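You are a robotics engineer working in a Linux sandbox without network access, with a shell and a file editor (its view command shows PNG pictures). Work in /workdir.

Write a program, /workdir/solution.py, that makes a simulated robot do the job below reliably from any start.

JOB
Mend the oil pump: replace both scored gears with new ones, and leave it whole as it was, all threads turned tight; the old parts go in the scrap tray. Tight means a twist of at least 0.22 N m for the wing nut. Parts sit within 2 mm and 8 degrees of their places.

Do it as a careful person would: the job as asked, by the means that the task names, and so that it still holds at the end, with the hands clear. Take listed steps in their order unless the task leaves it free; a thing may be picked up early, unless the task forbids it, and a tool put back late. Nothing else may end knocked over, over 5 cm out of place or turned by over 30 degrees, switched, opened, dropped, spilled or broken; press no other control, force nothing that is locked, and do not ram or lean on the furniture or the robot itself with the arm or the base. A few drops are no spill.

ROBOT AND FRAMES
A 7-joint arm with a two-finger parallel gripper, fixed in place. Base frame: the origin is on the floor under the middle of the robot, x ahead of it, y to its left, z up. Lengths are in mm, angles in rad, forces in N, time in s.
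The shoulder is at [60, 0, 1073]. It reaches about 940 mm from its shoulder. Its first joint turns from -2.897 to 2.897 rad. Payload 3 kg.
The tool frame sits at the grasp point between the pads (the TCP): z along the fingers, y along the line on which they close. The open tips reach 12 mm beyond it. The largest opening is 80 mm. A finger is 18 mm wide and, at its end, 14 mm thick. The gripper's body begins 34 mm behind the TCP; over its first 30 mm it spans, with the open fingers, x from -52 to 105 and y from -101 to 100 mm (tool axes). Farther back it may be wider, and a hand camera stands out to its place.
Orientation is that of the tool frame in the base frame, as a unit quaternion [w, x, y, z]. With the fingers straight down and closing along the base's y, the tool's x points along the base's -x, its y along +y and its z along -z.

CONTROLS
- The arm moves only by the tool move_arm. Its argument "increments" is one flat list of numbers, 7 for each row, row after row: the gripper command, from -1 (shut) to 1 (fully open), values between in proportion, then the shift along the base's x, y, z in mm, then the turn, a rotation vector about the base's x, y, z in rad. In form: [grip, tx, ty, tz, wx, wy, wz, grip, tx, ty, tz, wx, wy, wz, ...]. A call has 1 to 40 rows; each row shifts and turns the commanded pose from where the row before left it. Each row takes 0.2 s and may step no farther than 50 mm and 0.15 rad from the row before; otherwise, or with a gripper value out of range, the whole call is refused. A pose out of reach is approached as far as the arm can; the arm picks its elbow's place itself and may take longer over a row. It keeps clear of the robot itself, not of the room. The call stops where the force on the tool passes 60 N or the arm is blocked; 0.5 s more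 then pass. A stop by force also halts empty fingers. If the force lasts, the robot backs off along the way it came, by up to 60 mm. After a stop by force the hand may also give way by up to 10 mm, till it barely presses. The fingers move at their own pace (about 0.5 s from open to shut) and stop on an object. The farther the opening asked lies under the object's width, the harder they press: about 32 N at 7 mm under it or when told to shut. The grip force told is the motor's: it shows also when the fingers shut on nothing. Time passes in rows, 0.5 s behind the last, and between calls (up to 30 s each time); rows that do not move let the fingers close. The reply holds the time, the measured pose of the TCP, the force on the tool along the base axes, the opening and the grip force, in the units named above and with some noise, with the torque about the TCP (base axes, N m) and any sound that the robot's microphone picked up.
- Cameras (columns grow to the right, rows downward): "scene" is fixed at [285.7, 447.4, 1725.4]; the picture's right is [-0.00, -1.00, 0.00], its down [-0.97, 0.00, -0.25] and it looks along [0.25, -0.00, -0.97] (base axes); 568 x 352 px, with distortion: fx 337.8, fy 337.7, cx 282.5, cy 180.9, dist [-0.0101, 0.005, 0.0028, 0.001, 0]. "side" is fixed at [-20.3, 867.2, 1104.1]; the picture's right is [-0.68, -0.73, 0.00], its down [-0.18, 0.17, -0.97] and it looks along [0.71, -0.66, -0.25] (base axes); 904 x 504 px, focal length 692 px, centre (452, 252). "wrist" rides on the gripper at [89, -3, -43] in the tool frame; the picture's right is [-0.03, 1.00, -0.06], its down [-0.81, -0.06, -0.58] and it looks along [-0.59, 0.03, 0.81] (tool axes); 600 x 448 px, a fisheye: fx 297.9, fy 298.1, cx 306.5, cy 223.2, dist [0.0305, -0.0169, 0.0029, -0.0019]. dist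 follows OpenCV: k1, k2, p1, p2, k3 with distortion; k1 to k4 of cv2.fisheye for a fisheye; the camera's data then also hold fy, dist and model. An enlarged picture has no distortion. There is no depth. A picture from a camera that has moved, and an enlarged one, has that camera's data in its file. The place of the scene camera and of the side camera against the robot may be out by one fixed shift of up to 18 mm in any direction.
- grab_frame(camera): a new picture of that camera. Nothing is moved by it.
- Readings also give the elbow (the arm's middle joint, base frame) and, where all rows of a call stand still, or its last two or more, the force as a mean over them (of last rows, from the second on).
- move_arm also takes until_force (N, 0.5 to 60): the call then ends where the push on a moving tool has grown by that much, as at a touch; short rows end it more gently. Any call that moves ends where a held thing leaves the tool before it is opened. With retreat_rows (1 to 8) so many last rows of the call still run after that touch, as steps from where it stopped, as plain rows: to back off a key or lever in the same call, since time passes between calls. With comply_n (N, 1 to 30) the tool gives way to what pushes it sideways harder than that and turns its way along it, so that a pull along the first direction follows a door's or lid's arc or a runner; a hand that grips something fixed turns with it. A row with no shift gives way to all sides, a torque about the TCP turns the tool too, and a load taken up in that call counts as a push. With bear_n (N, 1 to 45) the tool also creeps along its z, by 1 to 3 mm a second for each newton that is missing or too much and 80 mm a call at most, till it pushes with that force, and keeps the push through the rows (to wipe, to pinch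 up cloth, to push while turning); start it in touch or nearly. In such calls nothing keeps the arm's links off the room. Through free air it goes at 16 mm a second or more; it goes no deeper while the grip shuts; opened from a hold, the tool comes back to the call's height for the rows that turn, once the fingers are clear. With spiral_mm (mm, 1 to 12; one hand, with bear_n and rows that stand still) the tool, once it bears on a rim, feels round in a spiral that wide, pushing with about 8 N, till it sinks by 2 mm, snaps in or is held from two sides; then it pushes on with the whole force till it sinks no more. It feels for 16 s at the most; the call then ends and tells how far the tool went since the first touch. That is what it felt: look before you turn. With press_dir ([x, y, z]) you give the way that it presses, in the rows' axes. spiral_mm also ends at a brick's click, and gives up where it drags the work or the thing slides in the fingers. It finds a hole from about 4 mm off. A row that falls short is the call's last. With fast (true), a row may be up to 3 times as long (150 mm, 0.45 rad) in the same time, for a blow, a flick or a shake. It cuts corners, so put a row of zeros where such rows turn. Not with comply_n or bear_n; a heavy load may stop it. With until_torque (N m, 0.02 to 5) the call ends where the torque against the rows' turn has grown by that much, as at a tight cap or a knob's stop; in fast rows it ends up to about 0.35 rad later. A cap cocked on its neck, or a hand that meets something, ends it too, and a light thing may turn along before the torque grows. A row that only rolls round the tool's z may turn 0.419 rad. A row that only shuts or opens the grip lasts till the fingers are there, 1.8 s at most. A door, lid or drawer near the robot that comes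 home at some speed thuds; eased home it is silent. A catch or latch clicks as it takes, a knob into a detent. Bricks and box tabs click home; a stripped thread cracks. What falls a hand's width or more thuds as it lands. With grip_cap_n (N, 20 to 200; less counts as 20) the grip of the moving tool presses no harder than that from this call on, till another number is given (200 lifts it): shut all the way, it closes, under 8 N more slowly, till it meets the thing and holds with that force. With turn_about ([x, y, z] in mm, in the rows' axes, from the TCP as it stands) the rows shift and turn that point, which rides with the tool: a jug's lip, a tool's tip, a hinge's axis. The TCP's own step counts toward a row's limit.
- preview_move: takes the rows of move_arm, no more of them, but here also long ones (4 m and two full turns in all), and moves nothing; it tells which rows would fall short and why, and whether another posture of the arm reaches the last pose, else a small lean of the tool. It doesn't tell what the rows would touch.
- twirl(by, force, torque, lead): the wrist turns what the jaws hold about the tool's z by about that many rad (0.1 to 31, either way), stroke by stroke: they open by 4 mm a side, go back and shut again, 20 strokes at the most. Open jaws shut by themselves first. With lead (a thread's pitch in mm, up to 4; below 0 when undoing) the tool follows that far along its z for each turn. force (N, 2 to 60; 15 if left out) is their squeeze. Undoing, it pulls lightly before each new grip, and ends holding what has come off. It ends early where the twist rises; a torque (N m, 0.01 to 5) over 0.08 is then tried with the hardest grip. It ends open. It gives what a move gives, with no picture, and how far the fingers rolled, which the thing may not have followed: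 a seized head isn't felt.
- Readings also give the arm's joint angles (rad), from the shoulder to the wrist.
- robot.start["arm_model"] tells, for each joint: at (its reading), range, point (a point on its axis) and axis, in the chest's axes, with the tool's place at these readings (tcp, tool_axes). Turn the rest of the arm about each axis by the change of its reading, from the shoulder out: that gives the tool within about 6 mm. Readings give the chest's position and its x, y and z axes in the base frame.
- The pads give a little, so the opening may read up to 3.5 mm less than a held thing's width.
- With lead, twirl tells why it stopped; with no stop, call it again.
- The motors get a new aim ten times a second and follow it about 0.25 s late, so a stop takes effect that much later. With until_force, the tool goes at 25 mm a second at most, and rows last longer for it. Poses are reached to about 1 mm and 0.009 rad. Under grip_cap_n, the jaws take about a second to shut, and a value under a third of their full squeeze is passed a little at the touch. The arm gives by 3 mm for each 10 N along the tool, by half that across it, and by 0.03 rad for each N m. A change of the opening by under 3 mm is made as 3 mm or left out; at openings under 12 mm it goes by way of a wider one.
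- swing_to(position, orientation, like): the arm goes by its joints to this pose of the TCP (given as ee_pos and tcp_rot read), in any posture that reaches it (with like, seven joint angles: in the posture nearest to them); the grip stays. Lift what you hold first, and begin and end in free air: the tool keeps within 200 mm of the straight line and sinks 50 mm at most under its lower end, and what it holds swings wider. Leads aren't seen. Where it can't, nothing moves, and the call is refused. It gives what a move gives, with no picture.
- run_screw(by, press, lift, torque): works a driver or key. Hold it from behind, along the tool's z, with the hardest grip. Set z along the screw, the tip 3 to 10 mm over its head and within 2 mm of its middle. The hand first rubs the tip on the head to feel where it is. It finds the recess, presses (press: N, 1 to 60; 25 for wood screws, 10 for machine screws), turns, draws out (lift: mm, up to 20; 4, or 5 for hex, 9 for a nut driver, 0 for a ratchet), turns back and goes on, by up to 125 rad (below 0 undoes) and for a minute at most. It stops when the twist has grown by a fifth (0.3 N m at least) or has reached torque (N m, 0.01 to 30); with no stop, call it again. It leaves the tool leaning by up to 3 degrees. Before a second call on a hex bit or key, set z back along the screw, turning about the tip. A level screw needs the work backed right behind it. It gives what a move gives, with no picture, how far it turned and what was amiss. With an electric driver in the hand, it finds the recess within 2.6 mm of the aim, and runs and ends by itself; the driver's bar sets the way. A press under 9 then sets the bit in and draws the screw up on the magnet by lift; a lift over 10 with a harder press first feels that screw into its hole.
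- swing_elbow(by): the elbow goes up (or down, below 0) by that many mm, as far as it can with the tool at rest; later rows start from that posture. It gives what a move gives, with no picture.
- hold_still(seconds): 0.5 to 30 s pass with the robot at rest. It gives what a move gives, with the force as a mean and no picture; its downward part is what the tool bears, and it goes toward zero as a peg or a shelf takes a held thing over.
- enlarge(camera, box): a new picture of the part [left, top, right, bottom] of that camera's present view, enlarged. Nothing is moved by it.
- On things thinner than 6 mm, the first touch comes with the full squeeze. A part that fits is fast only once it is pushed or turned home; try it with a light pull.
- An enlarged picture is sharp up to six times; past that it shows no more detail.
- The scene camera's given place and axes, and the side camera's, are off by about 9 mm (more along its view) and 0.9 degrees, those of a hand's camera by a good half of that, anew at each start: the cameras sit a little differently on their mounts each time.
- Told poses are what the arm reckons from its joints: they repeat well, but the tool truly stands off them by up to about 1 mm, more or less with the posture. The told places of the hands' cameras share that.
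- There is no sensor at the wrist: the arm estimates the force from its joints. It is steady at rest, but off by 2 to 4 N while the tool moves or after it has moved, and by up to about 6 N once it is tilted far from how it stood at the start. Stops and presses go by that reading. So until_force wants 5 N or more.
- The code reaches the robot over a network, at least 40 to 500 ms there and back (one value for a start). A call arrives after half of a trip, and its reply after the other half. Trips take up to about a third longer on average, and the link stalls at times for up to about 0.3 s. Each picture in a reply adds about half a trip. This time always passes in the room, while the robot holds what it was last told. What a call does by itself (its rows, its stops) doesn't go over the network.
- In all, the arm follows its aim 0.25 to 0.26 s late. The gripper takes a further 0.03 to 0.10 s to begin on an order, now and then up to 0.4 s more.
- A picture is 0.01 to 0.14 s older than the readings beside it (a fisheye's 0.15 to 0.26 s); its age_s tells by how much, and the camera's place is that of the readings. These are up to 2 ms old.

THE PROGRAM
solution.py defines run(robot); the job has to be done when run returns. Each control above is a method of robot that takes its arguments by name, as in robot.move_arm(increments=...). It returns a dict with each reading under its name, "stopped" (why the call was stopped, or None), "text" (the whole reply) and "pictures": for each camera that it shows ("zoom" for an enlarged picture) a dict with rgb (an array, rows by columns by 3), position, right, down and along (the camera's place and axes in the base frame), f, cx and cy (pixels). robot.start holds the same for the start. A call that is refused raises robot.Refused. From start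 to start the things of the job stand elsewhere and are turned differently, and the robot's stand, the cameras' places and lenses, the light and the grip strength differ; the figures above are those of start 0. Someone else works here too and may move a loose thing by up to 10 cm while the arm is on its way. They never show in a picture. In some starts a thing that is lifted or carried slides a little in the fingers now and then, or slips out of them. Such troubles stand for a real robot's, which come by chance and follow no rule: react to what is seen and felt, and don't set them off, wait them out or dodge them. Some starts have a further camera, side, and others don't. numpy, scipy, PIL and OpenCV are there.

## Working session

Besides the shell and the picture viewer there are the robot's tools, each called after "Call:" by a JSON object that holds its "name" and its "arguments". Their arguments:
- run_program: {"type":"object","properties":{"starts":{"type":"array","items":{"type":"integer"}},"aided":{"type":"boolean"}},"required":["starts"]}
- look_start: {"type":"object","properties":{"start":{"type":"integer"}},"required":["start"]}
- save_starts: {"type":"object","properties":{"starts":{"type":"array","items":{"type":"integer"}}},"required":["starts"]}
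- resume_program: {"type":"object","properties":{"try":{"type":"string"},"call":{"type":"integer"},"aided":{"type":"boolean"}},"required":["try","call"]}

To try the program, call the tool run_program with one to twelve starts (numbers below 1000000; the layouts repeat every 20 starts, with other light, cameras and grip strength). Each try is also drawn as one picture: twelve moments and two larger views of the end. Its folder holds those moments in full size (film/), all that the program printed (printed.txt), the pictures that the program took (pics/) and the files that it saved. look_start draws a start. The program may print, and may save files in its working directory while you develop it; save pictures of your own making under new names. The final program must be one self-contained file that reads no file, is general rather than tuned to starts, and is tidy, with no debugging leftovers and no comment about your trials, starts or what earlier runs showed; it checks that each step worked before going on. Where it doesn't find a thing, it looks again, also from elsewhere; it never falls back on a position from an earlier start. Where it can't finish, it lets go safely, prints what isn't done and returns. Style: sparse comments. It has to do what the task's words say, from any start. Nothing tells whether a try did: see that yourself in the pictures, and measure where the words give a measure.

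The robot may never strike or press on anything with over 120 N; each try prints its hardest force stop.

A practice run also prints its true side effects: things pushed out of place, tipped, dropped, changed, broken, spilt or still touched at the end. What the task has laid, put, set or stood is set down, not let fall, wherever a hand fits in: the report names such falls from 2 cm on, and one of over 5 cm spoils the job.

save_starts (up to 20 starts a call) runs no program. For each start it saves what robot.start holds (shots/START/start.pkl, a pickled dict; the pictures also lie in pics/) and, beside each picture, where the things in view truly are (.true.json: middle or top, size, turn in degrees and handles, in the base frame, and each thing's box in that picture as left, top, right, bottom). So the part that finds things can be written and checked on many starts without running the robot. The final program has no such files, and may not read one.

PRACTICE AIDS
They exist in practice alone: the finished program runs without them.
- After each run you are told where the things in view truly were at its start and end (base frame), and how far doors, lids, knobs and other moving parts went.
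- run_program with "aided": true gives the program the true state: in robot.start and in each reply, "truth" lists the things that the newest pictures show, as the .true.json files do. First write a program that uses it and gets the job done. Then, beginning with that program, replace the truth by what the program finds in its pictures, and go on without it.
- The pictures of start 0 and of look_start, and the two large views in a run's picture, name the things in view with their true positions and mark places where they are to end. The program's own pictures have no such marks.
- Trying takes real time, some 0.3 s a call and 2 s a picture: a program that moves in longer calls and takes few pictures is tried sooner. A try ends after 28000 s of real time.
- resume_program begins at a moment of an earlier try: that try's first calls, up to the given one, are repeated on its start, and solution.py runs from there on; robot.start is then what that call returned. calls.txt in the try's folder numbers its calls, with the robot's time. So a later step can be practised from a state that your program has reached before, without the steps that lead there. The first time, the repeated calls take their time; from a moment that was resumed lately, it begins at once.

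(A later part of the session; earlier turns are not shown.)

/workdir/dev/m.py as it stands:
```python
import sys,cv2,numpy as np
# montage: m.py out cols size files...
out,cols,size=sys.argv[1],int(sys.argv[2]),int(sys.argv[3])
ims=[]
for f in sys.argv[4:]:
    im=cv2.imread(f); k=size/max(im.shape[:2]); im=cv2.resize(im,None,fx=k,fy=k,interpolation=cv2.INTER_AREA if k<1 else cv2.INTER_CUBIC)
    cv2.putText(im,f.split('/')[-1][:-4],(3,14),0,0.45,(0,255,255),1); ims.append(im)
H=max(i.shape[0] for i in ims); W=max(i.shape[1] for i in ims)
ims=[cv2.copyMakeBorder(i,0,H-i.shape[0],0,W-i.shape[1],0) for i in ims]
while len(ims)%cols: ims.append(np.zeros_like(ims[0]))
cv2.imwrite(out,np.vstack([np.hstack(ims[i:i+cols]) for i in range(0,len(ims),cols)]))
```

Call:
{"name": "run_program", "arguments": {"starts": [0], "aided": true}}

```text
start 0: the program ran to its end; ended at 399 s after 234 calls; force stops 0; side effects: the hand isn't clear of op cover; picture: runs/011_start0/film.png
truly, at the start (base frame, mm): new gear middle [400.0, 470.0, 771.0], turned 60.0 degrees; new gear middle [560.0, 467.0, 760.0], turned -137.0 degrees; pump cover middle [619.0, 347.0, 816.0], turned -49.0 degrees; wing nut middle [557.0, 358.0, 821.0], turned -49.0 degrees; wing nut middle [622.0, 283.0, 821.0], turned 151.0 degrees; wing nut middle [649.0, 373.0, 822.0], turned 23.0 degrees; scored gear middle [602.0, 356.0, 798.0], turned -49.0 degrees; scored gear middle [626.0, 328.0, 798.0], turned -31.0 degrees; scrap tray top [810.0, 146.0, 744.0], turned -65.0 degrees; scrap tray middle [810.0, 146.0, 758.0], turned -65.0 degrees
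truly, at the end (base frame, mm): new gear middle [400.0, 470.0, 771.0], turned 60.0 degrees; new gear middle [560.0, 467.0, 760.0], turned -137.0 degrees; pump cover middle [435.0, 335.0, 752.0], turned -49.0 degrees; wing nut middle [480.0, 230.0, 750.0], turned -124.0 degrees; wing nut middle [518.0, 190.0, 750.0], turned -123.0 degrees; wing nut middle [561.0, 151.0, 750.0], turned -122.0 degrees; scored gear middle [750.0, 176.0, 775.0], turned -168.0 degrees; scored gear middle [828.0, 155.0, 764.0], turned 90.0 degrees; scrap tray top [810.0, 145.0, 744.0], turned -65.0 degrees; leaflet middle [777.0, 571.0, 876.0], turned -68.0 degrees
 along as the tool got
[519.6 190.  755.8]
strokes 8 [-0.22873024 -0.16757729 26.9397    ] 14.7
STOP stopped in row 11: the force on the tool changed by as much as was asked; the commanded pose now lies on the row's line, as far along as the tool got
[561.2 151.1 755.5]
cover t260.9 [615.0, 342.2, 825.0] F [1.36, -0.4, -0.07] T [-0.09, 0.06, 0.19] w 23.6 31.9 q7 -1.213 [([620.0, 347.0, 816.0], -49.0, 0)] [] wall 214
lift t263.8 [615.3, 341.8, 864.8] F [0.6, 0.1, -0.9] T [-0.11, 0.03, -0.1] w 23.6 32.0 q7 -1.23 [([620.0, 346.0, 856.0], -49.0, 0)] [] wall 219
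STOP stopped in row 13: the force on the tool changed by as much as was asked; the commanded pose now lies on the row's line, as far along as the tool got
set t271.3 [430.3, 330.7, 760.9] F [0.6, 0.9, -0.5] T [-0.15, -0.01, 0.02] w 23.6 32.0 q7 -0.794 [([435.0, 335.0, 752.0], -49.0, 0)] ["stopped in row 13: the force on the tool changed by as much as was asked; the commanded pose now lies on the row's line, as far along as the tool got"] wall 228
gear t295.3 [602.9, 355.5, 819.7] F [1.4, -0.33, 0.93] T [-0.03, 0.13, 0.11] w 11.7 32.0 q7 -1.168 [([602.0, 356.0, 799.0], -49.0, 0)] [] wall 246
lift t298.3 [602.6, 354.9, 864.6] F [0.4, -0.3, -1.7] T [-0.2, 0.05, -0.08] w 11.7 32.4 q7 -1.196 [([602.0, 355.0, 844.0], -49.0, 0)] [] wall 249
STOP stopped in row 13: the force on the tool changed by as much as was asked; the commanded pose now lies on the row's line, as far along as the tool got
set t307.6 [752.2, 176.0, 795.9] F [0.2, -0.3, 2.4] T [-0.13, 0.03, 0.17] w 11.7 32.0 q7 0.353 [([751.0, 176.0, 775.0], -168.0, 0)] ["stopped in row 13: the force on the tool changed by as much as was asked; the commanded pose now lies on the row's line, as far along as the tool got"] wall 259
gear t318.7 [626.4, 328.1, 819.0] F [1.0, 0.07, 1.24] T [-0.16, 0.03, 0.11] w 11.8 32.3 q7 -1.234 [([751.0, 176.0, 775.0], -168.0, 0)] [] wall 266
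lift t321.7 [626.5, 327.8, 864.5] F [-0.1, 0.5, -1.6] T [-0.13, -0.09, 0.04] w 11.8 31.6 q7 -1.262 [([751.0, 176.0, 775.0], -168.0, 0)] [] wall 268
STOP stopped in row 4: the force on the tool changed by as much as was asked; the commanded pose now lies on the row's line, as far along as the tool got
set t329.2 [769.8, 122.8, 814.0] F [0.9, 0.8, 1.3] T [-0.19, 0.09, 0.05] w 11.7 32.0 q7 0.265 [([751.0, 176.0, 775.0], -168.0, 0)] ["stopped in row 4: the force on the tool changed by as much as was asked; the commanded pose now lies on the row's line, as far along as the tool got"] wall 275
```

```bash
cd /workdir; d=runs/011_start0; grep strokes $d/printed.txt; mkdir -p v/z; python3 -c "
import pickle,glob,cv2
for f in sorted(glob.glob('$d/z*.pkl')):
    d=pickle.load(open(f,'rb')); cv2.imwrite('v/z/'+f.split('/')[-1][:-4]+'.png',d['z']['rgb'][:,:,::-1])
"; ls v/z | tr '\n' ' '; python3 dev/m.py v/a.png 4 400 v/z/z006* v/z/z007* v/z/z008* v/z/z013* v/z/z014* v/z/z015* v/z/z017* v/z/z023*
```

```text
strokes 10 [ 0.66331078  0.20202265 28.7397    ] 14.4
strokes 9 [ 0.27020363 -0.4868869  27.8397    ] 14.7
strokes 8 [-0.22873024 -0.16757729 26.9397    ] 14.7
z000_closed.png z001_closed.png z002_closed.png z003_closed.png z004_closed.png z005_closed.png z006_closed.png z007_covergrip.png z008_coverheld.png z009_open.png z010_open.png z011_open.png z012_open.png z013_open.png z014_gearheld.png z015_one.png z016_gearheld.png z017_empty.png z018_empty.png z019_empty.png z020_empty.png z021_empty.png z022_empty.png z023_empty.png z024_cover.png z025_cover.png z026_cover.png z027_cover.png z028_cover.png z029_nut.png z030_nut.png z031_nut.png z032_nut.png z033_nut.png z034_gear.png z035_gear.png z036_gear.png z037_gear.png z038_gear.png 
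```

View /workdir/v/a.png

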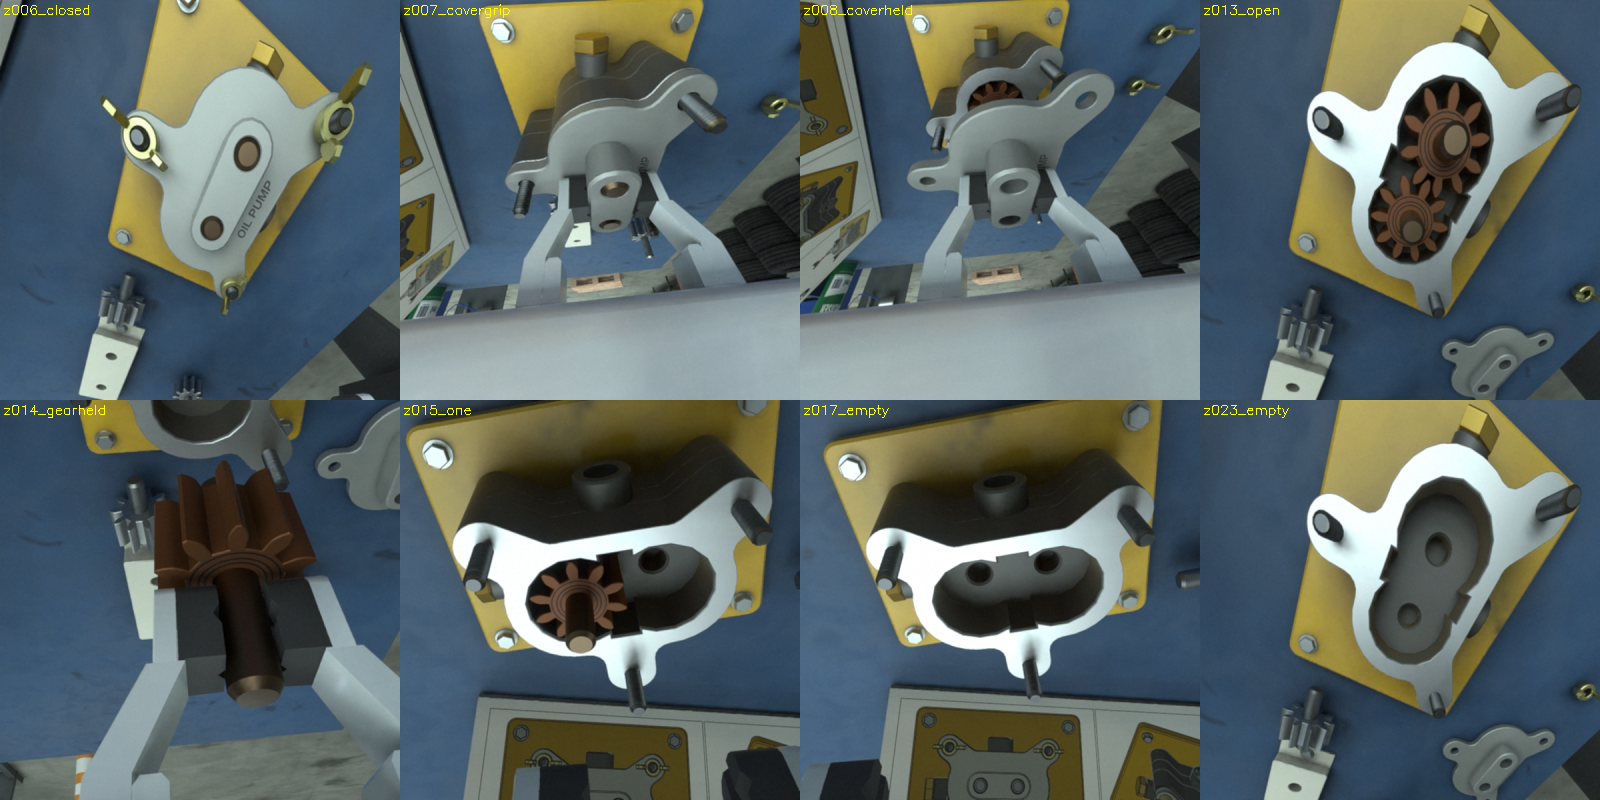

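```bash
cd /workdir
cat > dev/cal0.py <<'EOF'
import pickle,glob,cv2,numpy as np
from scipy.optimize import least_squares
from scipy.spatial.transform import Rotation as Rot
np.set_printoptions(precision=3,suppress=True,linewidth=150)
D=[pickle.load(open(f,'rb')) for f in sorted(glob.glob('/workdir/runs/011_start0/z*.pkl'))]
def cam(d,h):
    z=d['z']; R=np.array([z['right'],z['down'],z['along']]).T
    return R@Rot.from_rotvec(h[3:]).as_matrix(), z['position']+R@h[:3]
def proj(d,h,P):
    R,t=cam(d,h); v=(P-t)@R; z=d['z']
    return np.stack([z['cx']+z['f']*v[...,0]/v[...,2],z['cy']+z['f']*v[...,1]/v[...,2]],-1)
if __name__=='__main__':
    obs=[]
    P0=np.array([[602.9,355.9,829.5],[626.6,328.3,829.5]])
    for d in D[:7]:
        z=d['z']; R=np.array([z['right'],z['down'],z['along']]).T
        print(d['rot'].T@(z['position']-d['pos']),d['rot'].T@z['along'],z['f'],z['cx'],z['cy'],d['box'],z['rgb'].shape)
        im=cv2.GaussianBlur(z['rgb'],(0,0),1).astype(float)
        m=((im[...,0]>im[...,2]*1.12)&(im[...,0]>im[...,1]*1.08)&(im[...,2]>0.55*im[...,0])&(im[...,0]>80)).astype(np.uint8)
        m=cv2.morphologyEx(m,cv2.MORPH_OPEN,np.ones((7,7)))
        n,l,st,c=cv2.connectedComponentsWithStats(m); c=c[1:][st[1:,4]>150]
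        u=proj(d,np.zeros(6),P0); obs.append([c[np.argmin(np.linalg.norm(c-x,axis=1))] for x in u])
    obs=np.array(obs)
    f=lambda x:np.r_[np.ravel([proj(d,x[:6],x[6:].reshape(2,3))-o for d,o in zip(D,obs)]),x[:3]/5,x[3:6]/0.01]
    r=least_squares(f,np.r_[np.zeros(6),P0.ravel()],loss='soft_l1'); print(r.x,r.fun); np.save('/workdir/dev/h0.npy',r.x)
EOF
python3 dev/cal0.py
```

```text
[ 90.437  -3.891 -42.571] [-0.585  0.033  0.81 ] 494.4 303.4 296.9 [149, 107, 461, 342] (600, 600, 3)
[ 90.27   -3.996 -42.406] [-0.585  0.032  0.81 ] 496.3 304.5 295.9 [149, 108, 460, 342] (600, 600, 3)
[ 90.466  -3.513 -42.556] [-0.586  0.032  0.81 ] 494.8 296.2 298.1 [152, 107, 464, 341] (600, 600, 3)Traceback (most recent call last):
  File "/workdir/dev/cal0.py", line 22, in <module>
    u=proj(d,np.zeros(6),P0); obs.append([c[np.argmin(np.linalg.norm(c-x,axis=1))] for x in u])
                                            ~~~~~~~~~^^^^^^^^^^^^^^^^^^^^^^^^^^^^
    return _wrapfunc(a, 'argmin', axis=axis, out=out, **kwds)
    return bound(*args, **kwds)
ValueError: attempt to get argmin of an empty sequence
```

```bash
cd /workdir; cat > dev/cal0.py <<'EOF'
import pickle,glob,cv2,numpy as np
from scipy.optimize import least_squares
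from scipy.ndimage import map_coordinates
from scipy.spatial.transform import Rotation as Rot
np.set_printoptions(precision=3,suppress=True,linewidth=150)
D=[pickle.load(open(f,'rb')) for f in sorted(glob.glob('/workdir/runs/011_start0/z*.pkl'))]
def cam(d,h):
    z=d['z']; R=np.array([z['right'],z['down'],z['along']]).T; T=d['rot']
    return T@Rot.from_rotvec(h[3:6]).as_matrix()@T.T@R, z['position']+T@h[:3]
def proj(d,h,P):
    R,t=cam(d,h); v=(P-t)@R; z=d['z']
    return np.stack([z['cx']+z['f']*v[...,0]/v[...,2],z['cy']+z['f']*v[...,1]/v[...,2]],-1)-0.5
if __name__=='__main__':
    obs=[];V=[]
    P0=np.array([[602.9,355.9,829.5],[626.6,328.3,829.5]])
    for d in D[:7]:
        z=d['z']
        im=cv2.GaussianBlur(z['rgb'],(0,0),1).astype(float)
        m=((im[...,0]>im[...,2]*1.08)&(im[...,0]>im[...,1]*1.02)&(im[...,2]>0.55*im[...,0])&(im[...,0]>60)).astype(np.uint8)
        m=cv2.morphologyEx(m,cv2.MORPH_OPEN,np.ones((7,7)))
        n,l,st,c=cv2.connectedComponentsWithStats(m); c=c[1:][st[1:,4]>100]
        u=proj(d,np.zeros(6),P0)
        if len(c)>1: obs.append([c[np.argmin(np.linalg.norm(c-x,axis=1))] for x in u]); V.append(d)
    obs=np.array(obs)
    f=lambda x:np.r_[np.ravel([proj(d,x[:6],x[6:].reshape(2,3))-o for d,o in zip(V,obs)]),x[:3]/5,x[3:6]/0.01]
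    r=least_squares(f,np.r_[np.zeros(6),P0.ravel()],loss='soft_l1'); print(r.x,r.fun); np.save('/workdir/dev/h0.npy',r.x)
EOF
python3 dev/cal0.py
cat > dev/ortho.py <<'EOF'
from cal0 import *
def plane(d,h,O,U,V,ur,vr,ppm,grid=10,gain=1):
    u=np.arange(ur[0],ur[1],1/ppm); v=np.arange(vr[1],vr[0],-1/ppm)
    P=O+u[None,:,None]*U+v[:,None,None]*V; q=proj(d,h,P).astype(np.float32)
    im=cv2.remap(d['z']['rgb'],q[...,0],q[...,1],cv2.INTER_CUBIC)[:,:,::-1].copy(); im=cv2.convertScaleAbs(im,alpha=gain)
    for a in range(int(np.ceil(ur[0]/grid))*grid,ur[1],grid):
        cv2.putText(im,str(a),(int((a-ur[0])*ppm)-8,10),0,0.35,(0,255,255))
        for b in range(int(np.ceil(vr[0]/grid))*grid,vr[1],grid):
            cv2.drawMarker(im,(int(round((a-ur[0])*ppm)),int(round((vr[1]-b)*ppm))),(0,0,255),0,5)
            cv2.putText(im,str(b),(0,int((vr[1]-b)*ppm)+4),0,0.35,(0,255,255))
    return im
if __name__=='__main__':
    x=np.load('/workdir/dev/h0.npy'); h=x[:6]; P=x[6:].reshape(2,3); k=1.027
    U=(P[1]-P[0]); U[2]=0; U*=k/np.linalg.norm(U); V=np.cross([0,0,1],U); O=P.mean(0)-[0,0,87.2*k]; Z=np.array([0,0,k])
    a=plane(D[23],h,O+61.9*Z,U,V,(-66,66),(-50,62),6)
    b=plane(D[6],h,O+68.9*Z,U,V,(-66,66),(-50,62),6)
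    cv2.imwrite('/workdir/v/a.png',np.hstack([a,b]))
EOF
cd dev; python3 ortho.py
```

```text
[ -2.652  -9.615  -1.103   0.006  -0.005  -0.013 603.404 356.013 830.826 627.579 328.8   830.94 ] [ -0.28   -0.54   -0.075  -0.643   0.785  -1.541   0.129  -1.039  -1.548   0.149  -1.5     0.692  71.876  98.071 168.785  56.091   0.157  -0.018
  -0.278   0.007   0.17    0.128  -0.454  -0.144   0.211  -0.242  -0.775   0.106  -0.53   -1.923  -0.221   0.588  -0.468  -1.312]
```

View /workdir/v/a.png

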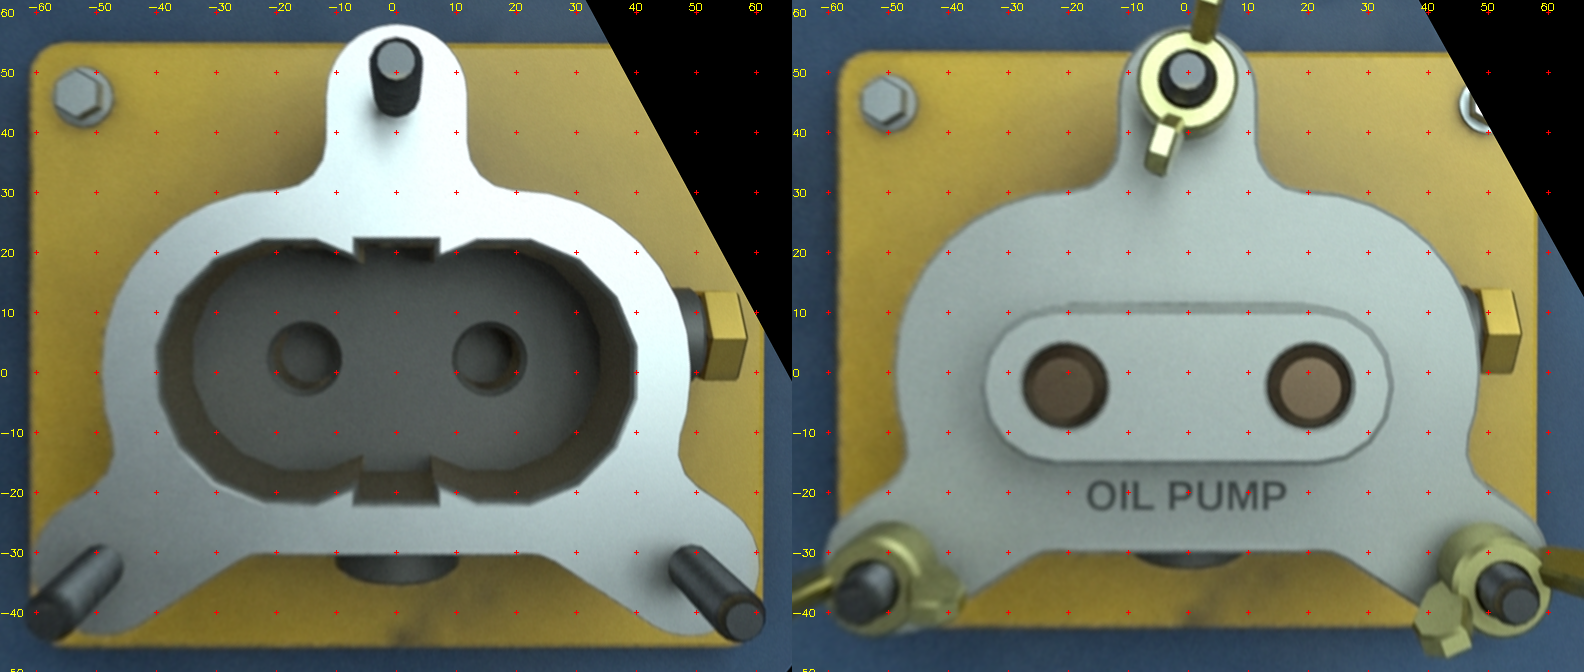

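```bash
cd /workdir/dev; cat > o2.py <<'EOF'
from ortho import *
x=np.load('/workdir/dev/h0.npy'); h=x[:6]; P=x[6:].reshape(2,3); k=1.027
U=(P[1]-P[0]); U[2]=0; U*=k/np.linalg.norm(U); V=np.cross([0,0,1],U); O=P.mean(0)-[0,0,87.2*k]; Z=np.array([0,0,k])
def ax(deg): a=np.radians(deg); return np.array([np.cos(a),np.sin(a),0])*k,np.array([-np.sin(a),np.cos(a),0])*k
ims=[plane(D[38],h,np.array([400.5,470.5,O[2]+35*k]),*ax(60),(-25,25),(-25,25),10,5)]
ims.append(plane(D[21],h,O+8*Z,U,V,(-100,100),(-100,100),2.5,20))
E=pickle.load(open('/workdir/runs/003_start0/z016_block.pkl','rb'))
ims.append(plane(E,h,np.array([478,548,O[2]+20*k]),*ax(-47),(-100,100),(-100,100),2.5,20))
cv2.imwrite('/workdir/v/a.png',np.hstack(ims))
EOF
python3 o2.py; cd ..; python3 dev/m.py v/b.png 4 400 v/z/z029* v/z/z030* v/z/z033* runs/005_start0/pics/005_zoom.png
```

```text
(no output)
```

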